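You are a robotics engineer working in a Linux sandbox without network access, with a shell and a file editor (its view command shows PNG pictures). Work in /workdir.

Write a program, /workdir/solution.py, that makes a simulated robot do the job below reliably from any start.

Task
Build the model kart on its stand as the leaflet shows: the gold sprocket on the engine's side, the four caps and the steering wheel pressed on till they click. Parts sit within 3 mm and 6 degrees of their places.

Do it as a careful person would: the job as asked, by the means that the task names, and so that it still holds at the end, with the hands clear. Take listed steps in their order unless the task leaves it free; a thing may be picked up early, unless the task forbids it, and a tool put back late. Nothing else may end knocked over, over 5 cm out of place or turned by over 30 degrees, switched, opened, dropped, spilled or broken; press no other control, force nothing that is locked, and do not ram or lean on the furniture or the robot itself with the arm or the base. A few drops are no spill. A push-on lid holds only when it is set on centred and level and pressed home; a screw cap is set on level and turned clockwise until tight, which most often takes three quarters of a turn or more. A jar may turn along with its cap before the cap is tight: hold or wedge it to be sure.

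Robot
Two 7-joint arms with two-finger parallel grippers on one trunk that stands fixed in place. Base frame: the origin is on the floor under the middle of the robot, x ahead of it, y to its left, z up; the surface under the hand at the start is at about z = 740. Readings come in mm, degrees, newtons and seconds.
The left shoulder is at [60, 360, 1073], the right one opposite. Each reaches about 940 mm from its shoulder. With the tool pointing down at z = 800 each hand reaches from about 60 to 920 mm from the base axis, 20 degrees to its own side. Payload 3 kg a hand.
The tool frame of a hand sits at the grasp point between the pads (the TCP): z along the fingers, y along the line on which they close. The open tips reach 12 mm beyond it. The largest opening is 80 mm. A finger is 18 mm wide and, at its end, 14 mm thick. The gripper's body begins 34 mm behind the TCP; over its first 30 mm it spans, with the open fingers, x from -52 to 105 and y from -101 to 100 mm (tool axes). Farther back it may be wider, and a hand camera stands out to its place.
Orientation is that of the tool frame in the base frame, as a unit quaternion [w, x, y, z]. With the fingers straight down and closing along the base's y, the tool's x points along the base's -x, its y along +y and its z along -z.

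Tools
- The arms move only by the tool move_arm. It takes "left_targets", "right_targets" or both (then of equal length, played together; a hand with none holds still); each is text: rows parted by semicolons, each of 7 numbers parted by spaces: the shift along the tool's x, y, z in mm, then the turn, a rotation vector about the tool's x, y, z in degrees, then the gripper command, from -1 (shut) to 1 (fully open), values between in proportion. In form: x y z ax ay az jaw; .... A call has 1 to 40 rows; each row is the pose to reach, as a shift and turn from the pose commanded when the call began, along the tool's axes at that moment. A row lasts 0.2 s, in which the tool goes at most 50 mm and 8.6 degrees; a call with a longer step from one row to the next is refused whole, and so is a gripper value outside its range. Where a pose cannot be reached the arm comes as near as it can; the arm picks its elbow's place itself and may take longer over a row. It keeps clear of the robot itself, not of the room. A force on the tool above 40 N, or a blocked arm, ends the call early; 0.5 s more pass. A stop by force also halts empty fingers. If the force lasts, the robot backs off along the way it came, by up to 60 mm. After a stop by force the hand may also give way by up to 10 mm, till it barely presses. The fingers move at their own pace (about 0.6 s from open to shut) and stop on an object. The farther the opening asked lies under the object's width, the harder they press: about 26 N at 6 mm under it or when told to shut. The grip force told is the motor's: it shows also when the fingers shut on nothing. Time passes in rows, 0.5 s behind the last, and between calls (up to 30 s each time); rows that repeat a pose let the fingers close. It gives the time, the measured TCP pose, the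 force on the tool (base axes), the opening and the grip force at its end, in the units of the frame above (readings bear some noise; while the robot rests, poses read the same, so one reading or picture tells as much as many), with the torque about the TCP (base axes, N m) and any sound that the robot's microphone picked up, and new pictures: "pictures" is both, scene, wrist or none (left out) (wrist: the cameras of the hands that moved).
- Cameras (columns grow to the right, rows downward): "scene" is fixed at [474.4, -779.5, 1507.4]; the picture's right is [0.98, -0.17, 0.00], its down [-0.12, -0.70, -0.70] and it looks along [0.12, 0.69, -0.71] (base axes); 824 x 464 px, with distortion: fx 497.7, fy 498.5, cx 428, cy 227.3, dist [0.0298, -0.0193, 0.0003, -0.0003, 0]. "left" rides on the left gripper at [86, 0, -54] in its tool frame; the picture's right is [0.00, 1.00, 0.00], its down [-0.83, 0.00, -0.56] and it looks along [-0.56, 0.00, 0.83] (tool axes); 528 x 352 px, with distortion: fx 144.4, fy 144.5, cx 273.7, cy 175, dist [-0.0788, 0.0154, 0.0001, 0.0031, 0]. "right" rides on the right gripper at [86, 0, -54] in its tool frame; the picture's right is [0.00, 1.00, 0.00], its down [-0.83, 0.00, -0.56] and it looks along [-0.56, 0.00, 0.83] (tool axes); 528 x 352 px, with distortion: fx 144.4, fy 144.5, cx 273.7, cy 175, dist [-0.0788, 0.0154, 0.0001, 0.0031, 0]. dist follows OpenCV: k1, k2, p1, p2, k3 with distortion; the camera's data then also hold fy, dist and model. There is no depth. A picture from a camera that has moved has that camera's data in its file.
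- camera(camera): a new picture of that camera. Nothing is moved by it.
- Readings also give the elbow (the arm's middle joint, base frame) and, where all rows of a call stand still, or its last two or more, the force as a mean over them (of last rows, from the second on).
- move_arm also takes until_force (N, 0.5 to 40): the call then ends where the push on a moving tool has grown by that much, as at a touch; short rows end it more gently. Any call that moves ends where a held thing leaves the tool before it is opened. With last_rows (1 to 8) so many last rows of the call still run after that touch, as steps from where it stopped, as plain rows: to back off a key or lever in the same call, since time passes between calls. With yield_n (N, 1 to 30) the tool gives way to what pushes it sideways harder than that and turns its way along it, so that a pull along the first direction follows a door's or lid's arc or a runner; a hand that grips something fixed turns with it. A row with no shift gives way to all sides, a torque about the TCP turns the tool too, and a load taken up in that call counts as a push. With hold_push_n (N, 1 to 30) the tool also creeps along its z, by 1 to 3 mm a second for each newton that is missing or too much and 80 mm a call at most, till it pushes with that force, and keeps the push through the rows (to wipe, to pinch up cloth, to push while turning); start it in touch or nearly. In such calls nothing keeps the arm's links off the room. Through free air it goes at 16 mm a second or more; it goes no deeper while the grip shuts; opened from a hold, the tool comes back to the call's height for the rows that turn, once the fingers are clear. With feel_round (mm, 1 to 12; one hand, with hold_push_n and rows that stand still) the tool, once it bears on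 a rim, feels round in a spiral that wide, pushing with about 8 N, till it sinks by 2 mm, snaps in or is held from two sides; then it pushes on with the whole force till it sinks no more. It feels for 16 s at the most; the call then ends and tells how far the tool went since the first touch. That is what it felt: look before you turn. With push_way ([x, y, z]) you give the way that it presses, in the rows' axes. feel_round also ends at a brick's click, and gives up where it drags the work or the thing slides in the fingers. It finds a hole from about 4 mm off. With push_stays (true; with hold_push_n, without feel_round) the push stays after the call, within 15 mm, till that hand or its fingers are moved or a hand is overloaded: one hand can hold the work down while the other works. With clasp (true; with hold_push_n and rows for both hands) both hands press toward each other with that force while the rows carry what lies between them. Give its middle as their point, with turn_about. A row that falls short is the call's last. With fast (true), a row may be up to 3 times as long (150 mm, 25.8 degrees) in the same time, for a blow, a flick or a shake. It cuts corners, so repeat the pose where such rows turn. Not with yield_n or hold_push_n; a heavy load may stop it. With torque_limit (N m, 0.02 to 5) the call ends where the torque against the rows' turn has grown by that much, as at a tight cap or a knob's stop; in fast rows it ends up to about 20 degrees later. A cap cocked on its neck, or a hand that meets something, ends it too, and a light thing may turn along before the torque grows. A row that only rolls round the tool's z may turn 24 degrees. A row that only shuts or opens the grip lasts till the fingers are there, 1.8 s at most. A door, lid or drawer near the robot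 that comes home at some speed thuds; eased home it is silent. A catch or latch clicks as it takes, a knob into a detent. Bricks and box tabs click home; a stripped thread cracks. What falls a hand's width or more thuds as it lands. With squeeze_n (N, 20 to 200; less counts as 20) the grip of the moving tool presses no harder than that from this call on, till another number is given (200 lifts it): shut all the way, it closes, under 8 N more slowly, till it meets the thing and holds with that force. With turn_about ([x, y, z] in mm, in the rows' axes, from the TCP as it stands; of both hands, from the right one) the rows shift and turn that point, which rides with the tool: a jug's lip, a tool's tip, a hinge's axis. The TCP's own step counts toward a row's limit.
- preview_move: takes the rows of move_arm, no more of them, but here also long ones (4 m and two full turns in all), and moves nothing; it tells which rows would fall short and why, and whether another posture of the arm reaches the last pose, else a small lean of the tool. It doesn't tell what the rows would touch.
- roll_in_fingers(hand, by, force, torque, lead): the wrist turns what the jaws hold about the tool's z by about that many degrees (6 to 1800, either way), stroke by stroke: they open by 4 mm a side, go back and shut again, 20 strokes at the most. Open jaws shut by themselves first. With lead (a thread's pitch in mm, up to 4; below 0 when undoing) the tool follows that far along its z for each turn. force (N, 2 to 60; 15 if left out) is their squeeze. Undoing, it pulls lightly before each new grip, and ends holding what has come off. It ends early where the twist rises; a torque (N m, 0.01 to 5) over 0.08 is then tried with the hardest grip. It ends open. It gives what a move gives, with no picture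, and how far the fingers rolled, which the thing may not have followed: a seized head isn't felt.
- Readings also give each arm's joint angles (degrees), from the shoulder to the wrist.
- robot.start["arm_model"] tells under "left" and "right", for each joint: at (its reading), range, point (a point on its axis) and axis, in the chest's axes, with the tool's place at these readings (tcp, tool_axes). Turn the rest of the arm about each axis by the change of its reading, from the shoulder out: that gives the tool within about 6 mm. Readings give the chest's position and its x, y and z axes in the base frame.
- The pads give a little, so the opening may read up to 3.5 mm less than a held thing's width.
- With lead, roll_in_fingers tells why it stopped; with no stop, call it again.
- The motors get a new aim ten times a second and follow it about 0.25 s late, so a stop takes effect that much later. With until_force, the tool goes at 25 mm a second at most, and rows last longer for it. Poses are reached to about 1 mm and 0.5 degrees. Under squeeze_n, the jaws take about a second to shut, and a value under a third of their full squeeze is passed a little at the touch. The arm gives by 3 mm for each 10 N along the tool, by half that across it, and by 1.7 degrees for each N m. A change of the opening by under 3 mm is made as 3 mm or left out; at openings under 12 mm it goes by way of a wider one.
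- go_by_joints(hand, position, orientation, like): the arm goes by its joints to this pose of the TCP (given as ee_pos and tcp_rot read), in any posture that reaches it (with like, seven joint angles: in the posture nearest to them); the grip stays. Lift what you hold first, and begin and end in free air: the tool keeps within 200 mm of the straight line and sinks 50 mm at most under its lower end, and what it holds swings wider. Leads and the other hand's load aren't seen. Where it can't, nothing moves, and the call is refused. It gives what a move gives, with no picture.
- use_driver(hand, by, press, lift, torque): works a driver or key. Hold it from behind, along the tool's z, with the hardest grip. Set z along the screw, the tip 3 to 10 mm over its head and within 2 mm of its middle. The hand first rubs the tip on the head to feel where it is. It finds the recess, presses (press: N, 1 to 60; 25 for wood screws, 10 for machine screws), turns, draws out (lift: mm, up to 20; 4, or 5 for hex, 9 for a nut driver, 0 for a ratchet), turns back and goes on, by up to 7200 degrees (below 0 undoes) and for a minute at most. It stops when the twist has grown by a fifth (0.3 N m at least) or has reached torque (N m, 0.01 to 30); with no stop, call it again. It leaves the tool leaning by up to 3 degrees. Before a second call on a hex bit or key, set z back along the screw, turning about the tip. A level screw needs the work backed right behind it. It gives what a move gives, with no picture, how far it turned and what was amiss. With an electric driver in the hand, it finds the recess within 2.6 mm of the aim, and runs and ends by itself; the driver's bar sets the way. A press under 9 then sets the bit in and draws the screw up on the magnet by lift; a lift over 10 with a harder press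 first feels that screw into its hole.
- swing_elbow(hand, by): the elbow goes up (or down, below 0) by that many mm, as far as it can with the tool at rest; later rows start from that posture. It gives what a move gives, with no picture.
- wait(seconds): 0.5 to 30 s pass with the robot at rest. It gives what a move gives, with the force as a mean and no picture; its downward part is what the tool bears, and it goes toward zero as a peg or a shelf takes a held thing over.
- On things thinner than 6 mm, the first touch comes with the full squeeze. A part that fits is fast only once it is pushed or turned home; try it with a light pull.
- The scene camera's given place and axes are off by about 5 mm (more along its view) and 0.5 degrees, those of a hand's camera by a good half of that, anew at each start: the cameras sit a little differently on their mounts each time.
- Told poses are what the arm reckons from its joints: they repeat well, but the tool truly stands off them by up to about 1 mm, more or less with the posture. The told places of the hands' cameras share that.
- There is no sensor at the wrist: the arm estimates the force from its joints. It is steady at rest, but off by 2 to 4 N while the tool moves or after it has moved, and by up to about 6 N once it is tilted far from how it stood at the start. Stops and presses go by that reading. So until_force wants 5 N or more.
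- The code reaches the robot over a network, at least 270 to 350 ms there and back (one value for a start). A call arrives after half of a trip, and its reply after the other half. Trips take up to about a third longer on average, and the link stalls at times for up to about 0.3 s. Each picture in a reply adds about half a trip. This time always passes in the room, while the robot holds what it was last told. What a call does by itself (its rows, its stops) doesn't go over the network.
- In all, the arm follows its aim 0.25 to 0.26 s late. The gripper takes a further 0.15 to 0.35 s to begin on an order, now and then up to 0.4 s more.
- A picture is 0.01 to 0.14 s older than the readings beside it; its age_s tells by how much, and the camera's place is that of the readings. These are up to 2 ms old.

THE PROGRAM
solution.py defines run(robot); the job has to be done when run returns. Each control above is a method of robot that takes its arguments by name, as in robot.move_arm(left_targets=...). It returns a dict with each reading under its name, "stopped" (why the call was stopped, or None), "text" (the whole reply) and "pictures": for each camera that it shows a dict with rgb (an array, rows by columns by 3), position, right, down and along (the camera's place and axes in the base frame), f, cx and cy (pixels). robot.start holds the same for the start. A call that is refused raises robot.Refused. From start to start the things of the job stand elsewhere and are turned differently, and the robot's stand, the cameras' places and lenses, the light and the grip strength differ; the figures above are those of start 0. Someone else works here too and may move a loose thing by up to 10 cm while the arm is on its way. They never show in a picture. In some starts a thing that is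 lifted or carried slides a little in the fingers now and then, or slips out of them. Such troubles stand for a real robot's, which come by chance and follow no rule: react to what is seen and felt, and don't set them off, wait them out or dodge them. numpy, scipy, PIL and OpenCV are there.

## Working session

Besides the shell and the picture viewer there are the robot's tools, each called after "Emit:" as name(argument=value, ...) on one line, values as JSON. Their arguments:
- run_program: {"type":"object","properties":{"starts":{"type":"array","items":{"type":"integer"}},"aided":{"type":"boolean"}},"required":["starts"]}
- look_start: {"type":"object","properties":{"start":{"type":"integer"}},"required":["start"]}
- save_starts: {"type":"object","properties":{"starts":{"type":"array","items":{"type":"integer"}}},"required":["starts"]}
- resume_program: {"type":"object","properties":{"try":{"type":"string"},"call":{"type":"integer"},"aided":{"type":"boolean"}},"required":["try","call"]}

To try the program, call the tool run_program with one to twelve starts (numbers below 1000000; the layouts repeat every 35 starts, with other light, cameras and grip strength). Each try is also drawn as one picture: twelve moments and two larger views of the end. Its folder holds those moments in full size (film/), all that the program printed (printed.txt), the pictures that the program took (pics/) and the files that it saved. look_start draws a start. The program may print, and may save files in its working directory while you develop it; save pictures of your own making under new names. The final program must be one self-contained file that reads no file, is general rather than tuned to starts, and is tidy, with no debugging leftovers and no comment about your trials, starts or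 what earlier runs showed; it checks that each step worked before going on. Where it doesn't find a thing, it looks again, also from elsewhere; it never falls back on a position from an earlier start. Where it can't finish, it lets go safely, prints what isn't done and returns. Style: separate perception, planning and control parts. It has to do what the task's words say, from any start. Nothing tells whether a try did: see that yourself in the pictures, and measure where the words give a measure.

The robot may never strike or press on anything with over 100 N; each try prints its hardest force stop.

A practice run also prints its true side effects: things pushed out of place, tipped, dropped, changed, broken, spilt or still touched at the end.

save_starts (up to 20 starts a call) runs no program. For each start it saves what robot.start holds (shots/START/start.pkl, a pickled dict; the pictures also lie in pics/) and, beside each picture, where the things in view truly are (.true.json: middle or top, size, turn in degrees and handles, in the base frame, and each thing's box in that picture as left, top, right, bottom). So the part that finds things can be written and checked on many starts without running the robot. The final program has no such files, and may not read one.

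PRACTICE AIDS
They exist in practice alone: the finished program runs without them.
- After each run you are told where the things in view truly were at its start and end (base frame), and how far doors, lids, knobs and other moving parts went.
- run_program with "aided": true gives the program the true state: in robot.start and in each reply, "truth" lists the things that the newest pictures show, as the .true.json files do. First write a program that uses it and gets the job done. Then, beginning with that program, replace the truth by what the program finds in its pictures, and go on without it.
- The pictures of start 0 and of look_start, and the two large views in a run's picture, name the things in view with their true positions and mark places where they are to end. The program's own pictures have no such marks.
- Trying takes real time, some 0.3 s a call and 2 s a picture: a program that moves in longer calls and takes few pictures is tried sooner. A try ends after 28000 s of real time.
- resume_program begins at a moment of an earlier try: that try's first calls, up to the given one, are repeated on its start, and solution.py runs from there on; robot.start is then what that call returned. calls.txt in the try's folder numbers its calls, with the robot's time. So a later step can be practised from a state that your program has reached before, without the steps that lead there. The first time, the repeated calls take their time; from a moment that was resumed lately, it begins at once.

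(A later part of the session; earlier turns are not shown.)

View /workdir/v/a.png

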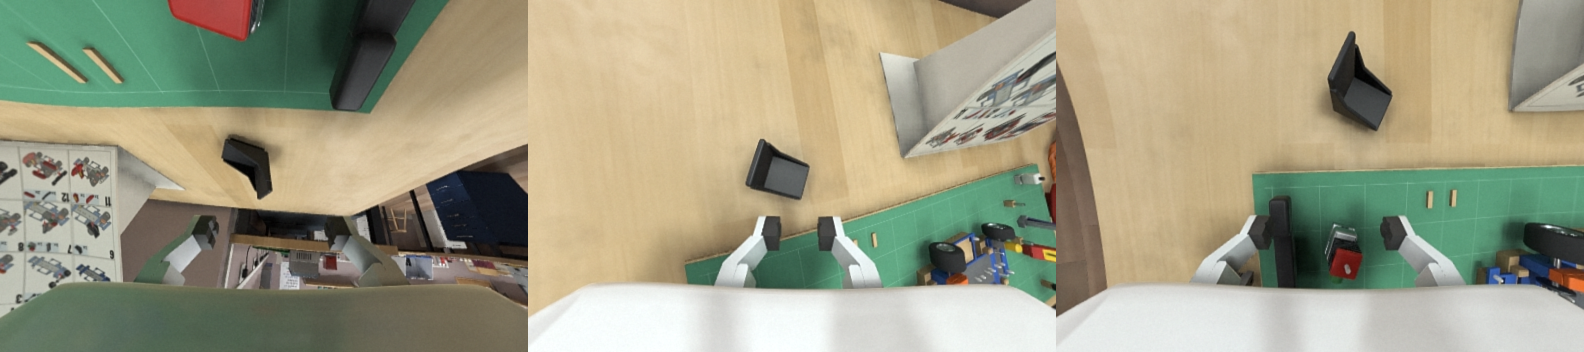

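```bash
cd /workdir && cat build.sh && wc -l src/*.py && ls runs | tail -20
```

```text
#!/bin/bash
# ./build.sh [stop_at] : kart.py and dev solution.py ; ./build.sh final : clean solution.py
cd /workdir; cat src/*.py devtail.py > kart.py
if [ "$1" = final ]; then cat src/*.py | grep -v '#dev$' > solution.py; else (cat kart.py; echo "STOP_AT = ${1:-99}") > solution.py; fi
   263 src/10_geometry.py
   203 src/20_kit.py
   134 src/25_parts.py
   194 src/30_views.py
   171 src/40_fit.py
   374 src/45_search.py
   187 src/50_world.py
    84 src/60_reach.py
   107 src/62_terrain.py
   158 src/64_grips.py
   269 src/66_planner.py
    67 src/68_sights.py
   177 src/80_arms.py
   103 src/85_scout.py
   246 src/88_handler.py
   155 src/90_builder.py
  2892 total
039_start203
040_start204
040_start205
040_start206
040_start207
040_start208
040_start209
040_start210
040_start211
040_start212
041_start205
042_start213
042_start214
042_start215
042_start216
042_start217
042_start218
042_start219
042_start220
042_start221
```

```bash
cd /workdir && ./build.sh final && python lint.py; cat src/10_geometry.py src/20_kit.py | head -330
```

```text
unused globals []
unused methods [] unused attrs []
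unknown attrs ['append', 'values']
lines 2869 long []
"""Builds the model kart on its stand with two arms and their hand cameras.

Parts of this file: geometry, the kit (shapes and places), perception, planning, control.
Lengths are in mm, angles in degrees and poses are 4 x 4 matrices.
"""
import collections
import contextlib
import copy
import enum
import functools
import itertools

import cv2
import numpy as np
from scipy import ndimage
from scipy.spatial import ConvexHull, cKDTree
from scipy.spatial.distance import cdist
from scipy.spatial.transform import Rotation

# ======================================================================================
# Geometry
# ======================================================================================

UP = np.array([0.0, 0.0, 1.0])


def unit(v):
    v = np.asarray(v, float)
    return v / np.maximum(np.linalg.norm(v, axis=-1, keepdims=True), 1e-12)


def dot(a, b):
    return np.einsum("...i,...i->...", a, b)


def frame(origin=(0, 0, 0), axes=None):
    pose = np.eye(4)
    pose[:3, 3] = origin
    if axes is not None:
        pose[:3, :3] = axes
    return pose


def shift(x=0.0, y=0.0, z=0.0):
    return frame((x, y, z))


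def turn(x=0.0, y=0.0, z=0.0):
    """The pose turned by a rotation vector."""
    return frame(axes=Rotation.from_rotvec([x, y, z], degrees=True).as_matrix())


def turns_about(vectors, pivots=(0, 0, 0), shifts=0.0):
    """A stack of poses, each turned by a rotation vector about a pivot and then shifted."""
    poses = np.tile(np.eye(4), (len(vectors), 1, 1))
    poses[:, :3, :3] = Rotation.from_rotvec(vectors, degrees=True).as_matrix()
    pivots = np.broadcast_to(pivots, (len(vectors), 3))
    poses[:, :3, 3] = pivots - np.einsum("nij,nj->ni", poses[:, :3, :3], pivots) + shifts
    return poses


def inverse(pose):
    """Of one pose or of a stack of poses."""
    back = np.zeros_like(pose)
    back[..., :3, :3] = np.swapaxes(pose[..., :3, :3], -1, -2)
    back[..., :3, 3] = -np.einsum("...ji,...j->...i", pose[..., :3, :3], pose[..., :3, 3])
    back[..., 3, 3] = 1
    return back


def carry(pose, points):
    """Points of a body in the outer frame; a stack of poses gives a stack of results."""
    points = np.asarray(points, float)
    origin = pose[..., :3, 3] if points.ndim == 1 else pose[..., None, :3, 3]
    return points @ np.swapaxes(pose[..., :3, :3], -1, -2) + origin


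def rotvec(pose):
    return Rotation.from_matrix(pose[..., :3, :3]).as_rotvec(degrees=True)


def tilt_of(pose):
    return np.degrees(np.arccos(np.clip(pose[..., 2, 2], -1, 1)))


def nudged(pose, step, pivot):
    """The pose shifted by step[:3] and turned by step[3:] about the pivot."""
    return shift(*(pivot + step[:3])) @ turn(*step[3:]) @ shift(*-pivot) @ pose


def gap_between(a, b, point=(0, 0, 0)):
    """Distance at a body point, and angle, between two poses of the body."""
    return (float(np.linalg.norm(carry(a, point) - carry(b, point))),
            float(np.linalg.norm(rotvec(inverse(a) @ b))))


def blend(a, b, share):
    axes = (turn(*(share * rotvec(b @ inverse(a)))) @ a)[:3, :3]
    return frame(a[:3, 3] + share * (b[:3, 3] - a[:3, 3]), axes)


class Piece:
    """A convex solid: the hull of its core points, swollen by a rounding radius."""

    def __init__(self, colour, core, rounding=0.0):
        self.colour, self.core, self.rounding = colour, np.array(core, float), rounding

    def moved(self, pose):
        return Piece(self.colour, carry(pose, self.core), self.rounding)


def span(extent):
    return (-extent, extent) if np.isscalar(extent) else extent


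def box(colour, x, y, z, rounding=0.0):
    """A block; each extent is a half width or a pair of bounds."""
    sides = [(low + rounding, high - rounding) for low, high in map(span, (x, y, z))]
    return Piece(colour, list(itertools.product(*sides)), rounding)


def rod(colour, axis, profile, at=(0, 0, 0), sides=24):
    """A solid turned about an axis; the profile lists (place along the axis, radius)."""
    angles = (np.arange(sides) + 0.5) * 2 * np.pi / sides
    rings = np.vstack([np.c_[np.full(sides, place), radius * np.cos(angles), radius * np.sin(angles)]
                       for place, radius in profile])
    return Piece(colour, np.roll(rings, "xyz".index(axis), axis=1) + at)


def prism(colour, axis, extent, outline, rounding=0.0):
    """An outline in the other two axes, drawn out along an axis."""
    low, high = span(extent)
    layers = [np.insert(np.array(outline, float), "xyz".index(axis), place, axis=1)
              for place in (low + rounding, high - rounding)]
    return Piece(colour, np.vstack(layers), rounding)


def mirrored(axis, *pieces):
    flip = np.diag([-1.0 if name == axis else 1.0 for name in "xyzw"])
    return [*pieces, *(piece.moved(flip) for piece in pieces)]


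class Shape:
    """A rigid body of convex pieces, with what is needed to draw it and to keep clear of it.

    solid: the shape that the fingers have to keep out of.
    """

    def __init__(self, pieces, edge_step=1.0, skin_step=2.0):
        self.pieces, self.solid = pieces, self
        self.colours = np.array([piece.colour for piece in pieces])
        planes, edges, skin = [], [], []
        for number, piece in enumerate(pieces):
            hull = ConvexHull(piece.core)
            creases = self._creases(hull)
            planes.append(self._planes(piece, hull, creases))
            edges += [self._edge_samples(piece, number, crease, edge_step) for crease in creases]
            skin.append(self._skin_samples(piece, number, hull, creases, skin_step))
        self.planes = np.vstack(planes).astype(np.float32)
        self.first_plane = np.cumsum([0] + [len(block) for block in planes[:-1]])
        self.edges = np.vstack(edges)
        skin = np.vstack(skin)
        skin = skin[self.distance(skin[:, :3] + 0.3 * skin[:, 3:6]) > 0.05]
        self.skin, self.skin_normal, self.skin_area = skin[:, :3], skin[:, 3:6], skin[:, 6]
        self.skin_colour = self.colours[skin[:, 7].astype(int)]
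        self.low = np.min([piece.core.min(0) - piece.rounding for piece in pieces], axis=0)
        self.high = np.max([piece.core.max(0) + piece.rounding for piece in pieces], axis=0)
        self.centre = (self.low + self.high) / 2
        self.radius = float(np.linalg.norm(self.skin - self.centre, axis=1).max())
        around = unit([v for v in itertools.product((-1, 0, 1), repeat=3) if any(v)])
        corners = np.vstack([(piece.core[:, None] + piece.rounding * around).reshape(-1, 3) for piece in pieces])
        self.corners = corners[ConvexHull(corners).vertices]

    @staticmethod
    def _creases(hull):
        normals = hull.equations[:, :3]
        return [(*np.delete(hull.simplices[face], k), normals[face], normals[other])
                for face in range(len(normals)) for k, other in enumerate(hull.neighbors[face])
                if face < other and normals[face] @ normals[other] < 0.9999]

    @staticmethod
    def _planes(piece, hull, creases):
        normals = list(hull.equations[:, :3])
        if piece.rounding:
            normals += [unit(one + other) for _, _, one, other in creases]
        normals = unit(np.unique(np.round(normals, 4) + 0.0, axis=0))
        return np.c_[normals, -(piece.core @ normals.T).max(0) - piece.rounding]

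    @staticmethod
    def _edge_samples(piece, number, crease, step):
        """Rows of: point, direction, the normals of both faces, rounding, piece, length."""
        a, b = piece.core[crease[0]], piece.core[crease[1]]
        length = np.linalg.norm(b - a)
        count = max(1, round(length / step))
        points = a + ((np.arange(count) + 0.5) / count)[:, None] * (b - a)
        rest = np.r_[(b - a) / length, crease[2], crease[3], piece.rounding, number, length / count]
        return np.c_[points, np.tile(rest, (count, 1))]

    @staticmethod
    def _skin_samples(piece, number, hull, creases, step):
        """Rows of: point, normal, area, piece; evenly strewn over the surface."""
        normals, corners = hull.equations[:, :3], piece.core[hull.simplices]
        if piece.rounding:
            swollen = [corners + piece.rounding * normals[:, None]]
            swollen += [piece.core[[a, b]] + piece.rounding * unit(one + other) for a, b, one, other in creases]
            points = np.vstack([block.reshape(-1, 3) for block in swollen])
            hull = ConvexHull(points)
            normals, corners = hull.equations[:, :3], points[hull.simplices]
        areas = np.linalg.norm(np.cross(corners[:, 1] - corners[:, 0], corners[:, 2] - corners[:, 0]), axis=1) / 2
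        count = max(12, round(areas.sum() / step ** 2))
        ticks = (np.arange(count) + 0.5) / count * areas.sum()
        face = np.minimum(np.searchsorted(np.cumsum(areas), ticks), len(areas) - 1)
        u = np.sqrt(np.clip((np.cumsum(areas)[face] - ticks) / np.maximum(areas[face], 1e-9), 0, 1))[:, None]
        v = (np.arange(count) * 0.618034 % 1)[:, None]
        points = (1 - u) * corners[face, 0] + u * (1 - v) * corners[face, 1] + u * v * corners[face, 2]
        return np.c_[points, normals[face], np.full(count, areas.sum() / count), np.full(count, number)]

    def distance(self, points):
        """Roughly the signed distance of points from the body; never too large."""
        points = np.asarray(points, np.float32)
        out = np.empty(len(points), np.float32)
        for start in range(0, len(points), 2000):
            heights = points[start:start + 2000] @ self.planes[:, :3].T + self.planes[:, 3]
            out[start:start + 2000] = np.maximum.reduceat(heights, self.first_plane, axis=1).min(1)
        return out

    def cast(self, eye, rays):
        """Depth and colour of the first hit of unit rays from the eye (infinite depth for none)."""
        depth, colour = np.full(len(rays), np.inf), np.full(len(rays), -1)
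        near = np.flatnonzero(np.linalg.norm(np.cross(rays, self.centre - eye), axis=1) < self.radius + 2)
        heights = (self.planes[:, :3] @ eye + self.planes[:, 3]).astype(np.float32)
        for start in range(0, len(near), 1000):
            rows = near[start:start + 1000]
            slopes = rays[rows].astype(np.float32) @ self.planes[:, :3].T
            slopes[np.abs(slopes) < 1e-7] = 1e-7
            reach = -heights / slopes
            enter = np.maximum.reduceat(np.where(slopes < 0, reach, 0), self.first_plane, axis=1)
            leave = np.minimum.reduceat(np.where(slopes > 0, reach, np.inf), self.first_plane, axis=1)
            enter[enter >= leave] = np.inf
            depth[rows] = enter.min(1)
            colour[rows] = np.where(np.isfinite(depth[rows]), self.colours[enter.argmin(1)], -1)
        return depth, colour

    def contours(self, eye):
        """The rims of all pieces as seen from the eye: edge rows, points and outward directions."""
        sight = eye - self.edges[:, :3]
        rows = np.flatnonzero(dot(sight, self.edges[:, 6:9]) * dot(sight, self.edges[:, 9:12]) < 0)
        edges = self.edges[rows]
        outward = unit(np.cross(edges[:, 3:6], sight[rows]))
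        outward *= np.sign(dot(outward, edges[:, 6:9] + edges[:, 9:12]))[:, None]
        return rows, edges[:, :3] + edges[:, 12:13] * outward, outward


def in_steps(way, step, swing):
    """Poses along straight lines through waypoints, from after the first on, no farther apart than given."""
    poses = []
    for start, goal in zip(way, way[1:]):
        distance, angle = gap_between(start, goal)
        count = int(np.ceil(max(distance / step, angle / swing) - 1e-3))
        poses += [blend(start, goal, (k + 1) / count) for k in range(count)]
    return poses or [way[-1]]


# ======================================================================================
# The kit: shapes of the parts and of the chassis, and where each part belongs
# Each part has the kart's axes (x ahead, y left, z up) and its origin under its sockets.
# ======================================================================================

MAT, WOOD, BLACK, GREY, STEEL, WHITE, RED, ORANGE, YELLOW, GOLD, BLUE, PURPLE, GREEN, PAPER = range(14)


def rear_axle():
    tyre = [(66.3, 17), (67.5, 19), (71, 20), (89.3, 20), (93, 19), (94.2, 17)]
    return [rod(STEEL, "y", [(-66, 2.9), (66, 2.9)], sides=16),
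            rod(STEEL, "y", [(-11, 6.2), (11, 6.2)], sides=16),
            rod(GOLD, "y", [(-30.1, 11.9), (-26.2, 11.9)]),
            rod(BLACK, "y", [(26.2, 9.7), (29, 9.7)]),
            *mirrored("y", rod(STEEL, "y", [(34.5, 5.6), (38.6, 5.6)], sides=16),
                      rod(BLACK, "y", tyre, sides=32),
                      rod(STEEL, "y", [(66.1, 11), (94.5, 11)]))]


def axle_cap():
    return [box(ORANGE, 15, 6, (0, 6.5)),
            prism(ORANGE, "y", 6, [(-14, 7.3), (14, 7.3), (-14, 9.2), (14, 9.2), (-7, 12), (7, 12)], 1)]


def front_wheel():
    tyre = [(14.5, 15), (16.3, 17.5), (21, 18), (28, 18), (32.7, 17.3), (34, 15)]
    return [box(GREY, 7, 7, (0, 14)),
            box(STEEL, 3.4, 3.4, (-0.1, 14.1)),
            rod(STEEL, "y", [(7, 2.6), (15, 2.6)], (0, 0, 7), sides=12),
            rod(BLACK, "y", tyre, (0, 0, 7), sides=32),
            rod(STEEL, "y", [(14.3, 11), (34.2, 11)], (0, 0, 7))]


def kingpin_cap():
    return [rod(YELLOW, "z", [(0, 7.6), (10.4, 7.6), (12.3, 5.5)])]


def seat():
    return [box(BLACK, 21.8, 14.9, (0, 7.6)),
            box(BLACK, (-25.3, 27.3), 21, (7.6, 11.1), 1.6),
            prism(BLACK, "y", 20.4, [(-24, 8.6), (-22, 9), (-32.1, 56.3), (-35, 55.3)], 1),
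            *mirrored("y", prism(BLACK, "y", (19, 22.2), [(-23.8, 9), (25, 9), (24.5, 13.3), (-12, 26.2), (-27.3, 25)], 1),
                      prism(BLACK, "y", (19, 22.2), [(-23.8, 9), (-12, 9), (-12.7, 25), (-27.3, 44.7), (-31.8, 45)], 1))]


def seat_sides():
    return mirrored("y", prism(BLACK, "y", (19, 22.2), [(-24, 9), (26, 9), (26, 12), (-31.5, 57), (-35, 56)]))


def radiator():
    return [box(GREY, 7.8, 13, (0, 7.6)),
            box(GREY, 5, 13, (7.6, 49.5), 1.5),
            rod(BLUE, "z", [(49.5, 3.3), (53.2, 3.3)], sides=16)]


def engine():
    return [box(STEEL, 17, 12, (0, 7.6)),
            box(STEEL, 17, 12, (7.6, 23.2), 2.5),
            box(BLACK, (-10, 13), 11.1, (23, 40)),
            box(RED, (-10, 13), 11, (40, 44), 1),
            rod(GREEN, "x", [(13, 7.1), (26.8, 7.1)], (0, 0, 29.5)),
            rod(WHITE, "z", [(44, 1.6), (49.3, 1.6)], (1.5, 0, 0), sides=12)]


def fuel_tank():
    return [box(WHITE, 13, 11, (0, 7.7)),
            box(WHITE, 13, 12, (7.7, 27.5), 3),
```

```bash
cd /workdir && cat src/90_builder.py src/88_handler.py
```

```text
# ======================================================================================
# Control: building
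# ======================================================================================

ATTEMPTS, ROUNDS = 12, 3


class Outcome(enum.Enum):
    """How an attempt ends."""
    FITTED = "the part is at its place"
    MOVED = "things may lie otherwise now"
    REFUSED = "the part wouldn't go on"
    STUCK = "there is nothing to be tried"


class Builder:
    """Fits the parts in the leaflet's order; one that won't go is tried again after the others."""

    def __init__(self, robot):
        self.world, self.arms = World(), Arms(robot)
        self.pilot = Pilot(self.arms, self.world)
        self.scout = Scout(self.pilot)
        self.handler = Handler(self.scout)

    def build(self):
        self.scout.first_survey()
        for _ in range(ROUNDS):
            visits = collections.Counter()
            while jobs := [(kind, place) for kind, place in self.world.ready_places() if visits[id(place)] < 2]:
                kind, place = jobs[0]
                visits[id(place)] += 1 if self.fit(kind, place) else 2
            if self.scout.check_kart() and not self.world.open_places():
                return

    def fit(self, kind, place):
        """Works at one place; tells whether it is filled, or has to wait for a part that has come off."""
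        shunned = []
        for _ in range(ATTEMPTS):
            outcome = Outcome.MOVED
            with contextlib.suppress(Slip):
                outcome = self.attempt(kind, place, shunned)
            self.handler.empty_hand()
            if outcome is Outcome.FITTED:
                self.world.fitted.append((kind, place))
                checkpoint(self)  #dev
                return True
            if outcome is Outcome.STUCK:
                return False
            if outcome is Outcome.REFUSED and not self.scout.check_kart():
                return True
        return False

    def choose(self, kind, place):
        """The loose part of this kind that is easiest to bring to the place and a carry for that, as far as there are any."""
        for offset in ((0, 0, 0), (-60, 55, 0), None):
            parts = [part for part in self.world.loose if part.kind is kind]
            if parts:
                plans = [(part, self.pilot.planner(part).direct(part.pose, self.world.chassis @ place)) for part in parts]
                return min(plans, key=lambda pair: np.inf if pair[1] is None else pair[1].cost)
            if offset is not None:
                self.scout.survey(offset)
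        return None, None

    def attempt(self, kind, place, shunned):
        """Looks at a part for the place and makes its next carry."""
        part, guess = self.choose(kind, place)
        if part is None:
            return Outcome.STUCK
        if self.make_way(part, self.world.chassis @ place):
            return Outcome.MOVED
        views, goal = self.scout.examine(part, guess and guess.pick), self.world.chassis @ place
        if views is None:
            return Outcome.MOVED
        if part.is_at(goal) and not kind.clicks:
            self.world.loose.remove(part)
            return Outcome.FITTED
        plan = self.pilot.planner(part, shunned=shunned).next_carry(goal)
        if plan is None and self.make_room(part, goal):
            return Outcome.MOVED
        plan = plan or self.pilot.planner(part, shunned=shunned).out_of_the_way(pinched=True)
        note("plan", part.kind.name, plan and (plan.pick.hand, plan.final, plan.onward is not None, round(plan.cost, 1), plan.width, plan.pick.opening, plan.put.opening, tell(plan.pick.tool), tell(inverse(plan.put.pose) @ plan.put.tool)))  #dev
        if plan is None:
            return Outcome.STUCK
        if not self.handler.pick(part, plan, views):
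            shunned.append(plan.pick.tool)
        elif plan.onward is not None:
            shunned.append(plan.put.tool)
            self.handler.hand_over(plan)
        elif (stop := self.handler.stop_for(plan.put)) is not None:
            if plan.final:
                shunned.append(stop.tool)
                return Outcome.FITTED if self.handler.insert(stop) else Outcome.REFUSED
            self.handler.set_down(stop)
        return Outcome.MOVED

    def make_room(self, part, goal):
        """Takes up a part that hems this one in or lies at its goal; tells whether it did."""
        world = self.world
        seated = {Sighting(kind, world.chassis @ place, 0): place for kind, place in world.removable()}
        near = neighbours(part, part.pose, [*world.loose, *seated])
        near += [other for other in neighbours(part, goal, world.loose) if other not in near]

        def hopeless(*gone):
            bodies = world.bodies(part, *(seated.get(other, other) for other in gone))
            return self.pilot.planner(part, bodies=bodies).next_carry(goal) is None

        for other in sorted(near, key=hopeless) if near and not hopeless(*near) else ():
            note("make room", other.kind.name)  #dev
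            if other in seated:
                world.take_off(seated[other], other)
            if self.take_up(other):
                return True
        return False

    def left_undone(self):
        """The names of the parts that aren't on the kart."""
        loosened = self.arms.clicks < sum(kind.clicks for kind, _ in self.world.fitted)
        return [kind.name for kind, _ in self.world.open_places()] + ["a pressed-on part that came loose"] * loosened

    def withdraw(self):
        """Puts down what is still held and takes the hands away."""
        with contextlib.suppress(Trouble):
            self.handler.empty_hand()
        for hand in list(self.pilot.out):
            with contextlib.suppress(Slip):
                self.pilot.park(hand)

    def make_way(self, part, goal):
        """Takes up a part that would be hemmed in once this one is at its goal; tells whether it did."""
        world, places = self.world, dict(self.world.open_places())
        for other in neighbours(part, goal, world.loose):
            planner = self.pilot.planner(other, bodies=[*world.bodies(part, other), (part.kind.shape, goal)])
            plan = planner.direct(other.pose, world.chassis @ places[other.kind])
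            note("make way?", other.kind.name, plan and round(plan.cost, 1))  #dev
            if (plan is None or plan.cost > EASY_COST) and self.take_up(other):
                return True
        return False

    def take_up(self, part):
        """Picks a part up so that it can be laid aside; tells whether that worked."""
        views = self.scout.examine(part)
        plan = None if views is None else self.pilot.planner(part).out_of_the_way()
        return plan is not None and self.handler.pick(part, plan, views)


def run(robot):
    builder = Builder(robot)
    try:
        builder.build()
    except Exception as trouble:
        note(traceback.format_exc())  #dev
        print("Stopped:", trouble)
    builder.withdraw()
    left = builder.left_undone()
    print("Not fitted: " + ", ".join(left) if left else "The kart is built.")
# ======================================================================================
# Control: handling one part
# ======================================================================================

FEELING_REACH, FEELING_FORCE = 4, 8
LOWEST_SEAT, HIGHEST_SEAT, WIDEST_MISS, SLIDE_SCORE = -4.0, 5.0, 6.5, 0.2
HELD_PRESSES, TIP_PRESSES = (20, 25, 30), (30,)


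class Handler:
    """Takes, carries and leaves one part at a time.

    While it holds one, hand and kind tell which; gripped is its pose in the hand as taken, in_hand as last seen.
    """

    def __init__(self, scout):
        self.scout, self.pilot, self.arms, self.world = scout, scout.pilot, scout.arms, scout.world
        self.hand = self.kind = self.gripped = self.in_hand = None
        self.slides = 0

    @property
    def pose(self):
        """Where the held part is."""
        return self.arms.pose(self.hand) @ self.in_hand

    @property
    def hold(self):
        return Hold(self.kind, self.in_hand, self.arms.opening(self.hand))

    @property
    def load(self):
        return np.zeros((0, 3)) if self.hand is None else carry(self.in_hand, probes_of(self.kind.shape, 8.0))

    def _above(self, tool, opening, least=25.0):
        """The pose above a tool pose that is clear of everything."""
        probes = np.vstack([hand_probes(opening), self.load])
        lift = self.pilot.planner().room.lift(carry(tool, probes)) + HEADROOM * (self.hand is not None)
        return shift(z=max(least, lift)) @ tool

    def _tool_for(self, pose, height=0.0):
        """The tool pose that holds the part at some height above a pose."""
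        return shift(z=height) @ pose @ inverse(self.in_hand)

    def _bring_over(self, stop):
        return self.pilot.go(self.hand, self._above(self._tool_for(stop.pose), stop.opening), self.load)

    def _look_at_hold(self, refine=True):
        """Checks that the part hasn't slid in the fingers; gives the view."""
        view = self.scout.view(self.hand)
        near, best = place_in_hand(self.kind, self.in_hand, view)
        slid = best.score > near.score + SLIDE_SCORE * (1 + self.slides / 2)
        note("in hand", tell(inverse(view.tool) @ near.pose @ inverse(self.in_hand)), round(near.score, 2), show(near), *(("SLID" if slid else "other", round(best.score, 2), show(best)) if best.score > near.score + 0.1 else ()))  #dev
        if slid or refine:
            self.in_hand = inverse(view.tool) @ (best if slid else near).pose
        if slid:
            self.slides += 1
            raise Slip
        return view

    def _let_go(self, opening):
        """Opens the hand and draws it up; tells which hand that was."""
        hand, self.hand = self.hand, None
        self.arms.set_opening(hand, opening)
        self.arms.glide(hand, shift(z=25) @ self.arms.pose(hand), step=7)
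        return hand

    def pick(self, part, plan, views):
        """Takes the part and lifts it; tells whether that worked."""
        arms, stop, hand = self.arms, plan.pick, plan.pick.hand
        arms.asked[hand] = stop.opening
        above = self._above(stop.tool, stop.opening)
        if not self.pilot.go(hand, above):
            return False
        pose = self.world.confirm(part, stop.pose, views, self.scout.view(hand))
        if pose is None:
            return False
        tool = pose @ inverse(stop.pose) @ stop.tool
        reached = arms.creep(hand, tool)
        if reached and not arms.is_at(hand, tool, 0.9):
            arms.creep(hand, tool)
        note("reach", reached, tell(inverse(tool) @ arms.pose(hand)))  #dev
        if reached and arms.grip(hand, plan.width):
            note("grip", arms.opening(hand), plan.width)  #dev
            self.world.loose.remove(part)
            self.hand, self.kind = hand, part.kind
            self.gripped = self.in_hand = part.kind.as_gripped(inverse(arms.pose(hand)) @ pose, arms.opening(hand))
            self.gripped[1, 3] += (inverse(tool) @ pose - inverse(arms.pose(hand)) @ pose)[1, 3]
            if arms.creep(hand, shift(z=16) @ tool, force=2 * TOUCH):
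                arms.glide(hand, self._above(tool, stop.opening, 40), rest=1)
                self._look_at_hold()
                return True
            self.world.loose.append(part)
            self.hand = None
        note("pick failed", arms.opening(hand), plan.width)  #dev
        arms.set_opening(hand, stop.opening)
        arms.glide(hand, above, step=10)
        return False

    def stop_for(self, stop):
        """The planned stop, or a new one if the part doesn't sit in the hand as planned; None if there is none."""
        distance, angle = gap_between(self._tool_for(stop.pose), stop.tool)
        if distance < 3 and angle < 6:
            return stop
        note("replanning", distance, angle)  #dev
        return self.pilot.planner().release(self.hand, self.hold, stop.pose)

    def set_down(self, stop):
        """Leaves the part on the mat."""
        if self._bring_over(stop):
            self.arms.creep(self.hand, self._tool_for(stop.pose, 4))
            self.arms.creep(self.hand, self._tool_for(stop.pose, -2), step=1)
            self.world.loose.append(self.world.fallen(self.kind, self.pose))
            self._let_go(stop.opening)

    def _lay_aside(self):
        """Leaves the part on any free spot, upright if that can be."""
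        for stop in self.pilot.planner().ways_down(self.hand, self.hold):
            self.set_down(stop)
            if self.hand is None:
                return
        raise Trouble(f"there is no place to put the {self.kind.name} down")

    def hand_over(self, plan):
        """Passes the part to the other hand in the air."""
        arms, giver, taker = self.arms, plan.put, plan.onward.pick
        if not self.pilot.go(giver.hand, self._tool_for(giver.pose), self.load):
            return
        self._look_at_hold()
        tool = self.pose @ inverse(taker.pose) @ taker.tool
        arms.asked[taker.hand] = taker.opening
        leaving = taker
        try:
            if (self.pilot.go(taker.hand, tool @ shift(z=-60), alone=False) and arms.creep(taker.hand, tool)
                    and arms.grip(taker.hand, plan.onward.width)):
                self.hand, self.in_hand, leaving = taker.hand, inverse(tool) @ self.pose, giver
        finally:
            note("hand over", leaving is giver, arms.opening(taker.hand), plan.onward.width, tell(inverse(tool) @ arms.pose(taker.hand)))  #dev
            arms.set_opening(leaving.hand, leaving.opening)
            arms.glide(leaving.hand, arms.pose(leaving.hand) @ shift(z=-70), step=14)
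            self.pilot.park(leaving.hand)
        self._look_at_hold()

    def insert(self, stop):
        """Puts the part on its pegs and lets go; tells whether it is home. If it won't go on, it stays in the hand."""
        arms, kind, clicks = self.arms, self.kind, self.arms.clicks
        goal = self._put_on(inverse(self.world.chassis) @ stop.pose) if self._bring_over(stop) else None
        if goal is None:
            return False
        if kind.clicks:
            with contextlib.suppress(Slip):
                self._press(self.hand, HELD_PRESSES, clicks)
        hand, left = self._let_go(stop.opening), Sighting(kind, goal, 0)
        self.world.loose.append(left)
        self.slides = 0
        if kind.clicks:
            if arms.clicks == clicks:
                self._press_with_tips(hand, kind, goal, clicks)
            found = None if arms.clicks > clicks else left
        else:
            found = self.scout.doubt(kind, goal, [self.scout.view(hand)], left)
        self.world.loose.remove(left)
        self.world.loose += [] if found is None else [found]
        return found is None

    def _put_on(self, spot):
        """Brings the part down onto a spot of the chassis; gives its pose there, or None if it won't go on."""
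        self._look_at_hold(refine=False)
        for _ in range(2):
            goal = self._aim(spot)
            if goal is None or self._lower(goal):
                return goal
        return None

    def _aim(self, spot):
        """Holds the part just over its pegs; gives its goal as it shows from there, or None if something is in the way."""
        goal, height = self.world.chassis @ spot, self.kind.depth + 4
        for _ in range(3):
            self.arms.creep(self.hand, self._tool_for(goal, height), force=1.5 * TOUCH)
            hindered = (self.pose - goal)[2, 3] > height + 3
            view = self._look_at_hold()
            if hindered:
                note("hindered", tell(inverse(goal) @ self.pose))  #dev
                return None
            goal = self.world.follow_chassis([view], [(self.kind.shape, self.pose)]) @ spot
            note("aim", tell(inverse(goal) @ self.pose))  #dev
            if np.linalg.norm((self.pose - goal)[:2, 3]) < 2.5:
                break
        tool = self.arms.pose(self.hand)
        reckoned, seen = (tool @ self.gripped - self.world.chassis @ spot)[2, 3], (self.pose - goal)[2, 3]
        self.in_hand = inverse(tool) @ shift(z=(reckoned - seen) / 2) @ self.pose
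        return goal

    def _lower(self, goal):
        """Brings the part down, feeling for the pegs if it comes to rest on them; lifts it again unless it went on."""
        arms, hand, depth = self.arms, self.hand, self.kind.depth
        ready, seated = self._tool_for(goal, depth + 2), min(depth / 2, HIGHEST_SEAT)
        if arms.creep(hand, ready) and not arms.is_at(hand, ready, 0.8):
            arms.creep(hand, ready)
        before, (aside, height) = np.inf, self._sink(ready, goal)
        while seated < height < min(depth + 3, before - 1.5) and aside < WIDEST_MISS:
            arms.push_down(hand, FEELING_FORCE, 3, feel_round=FEELING_REACH)
            before, (aside, height) = height, self._sink(arms.pose(hand), goal)
        if LOWEST_SEAT < height < seated and aside < WIDEST_MISS:
            return True
        arms.creep(hand, shift(z=max(depth + 4 - height, 3)) @ arms.pose(hand), force=2 * TOUCH)
        return False

    def _sink(self, tool, goal):
        """Goes down from a tool pose till the part bears on something; gives how far it is beside and above its goal."""
        self.arms.creep(self.hand, shift(z=LOWEST_SEAT - 2 - (tool @ self.in_hand - goal)[2, 3]) @ tool, step=1)
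        miss = (self.pose - goal)[:3, 3]
        note("down", np.round(miss @ self.world.chassis[:3, :3], 1))  #dev
        return np.linalg.norm(miss[:2]), miss[2]

    def _press(self, hand, forces, clicks):
        """Pushes down ever harder till there is a new click, and eases off."""
        for force in forces:
            if self.arms.clicks == clicks:
                self.arms.push_down(hand, force, 12)
        self.arms.push_down(hand, 4, 5)

    def _press_with_tips(self, hand, kind, goal, clicks):
        arms = self.arms
        tool = tips_on([*goal[:2, 3], tops(kind.shape, goal, goal[None, :2, 3])[0]], arms.pose(hand))
        arms.glide(hand, shift(z=20) @ arms.pose(hand), step=10)
        arms.set_opening(hand, 0)
        arms.creep(hand, shift(z=12) @ tool)
        arms.creep(hand, shift(z=-4) @ tool, step=1)
        if (arms.pose(hand) - tool)[2, 3] < HIGHEST_SEAT + 1:
            self._press(hand, TIP_PRESSES, clicks)
        arms.glide(hand, shift(z=30) @ tool, step=7)

    def empty_hand(self):
        """Puts down what is still in the fingers, or notes where it fell."""
        while self.hand is not None:
            with contextlib.suppress(Slip):
                tool, opening = self.arms.pose(self.hand), self.arms.opening(self.hand)
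                if opening > 2:
                    self.arms.creep(self.hand, self._above(tool, opening, 5), force=2 * TOUCH)
                    self._lay_aside()
                else:
                    note("fell", show(Sighting(self.kind, self.pose, 0)))  #dev
                    self.world.loose.append(self.world.fallen(self.kind, self.pose))
                    self._let_go(0)
```

```bash
cd /workdir && rm -f resume.txt; ./build.sh final && cp solution.py v/final_a.py && grep -n "note(\|checkpoint\|#dev\|traceback\|truth\|open(" solution.py | head; md5sum solution.py
```

```text
7304d64d546b8f7e8d343313af93a8c0  solution.py
```

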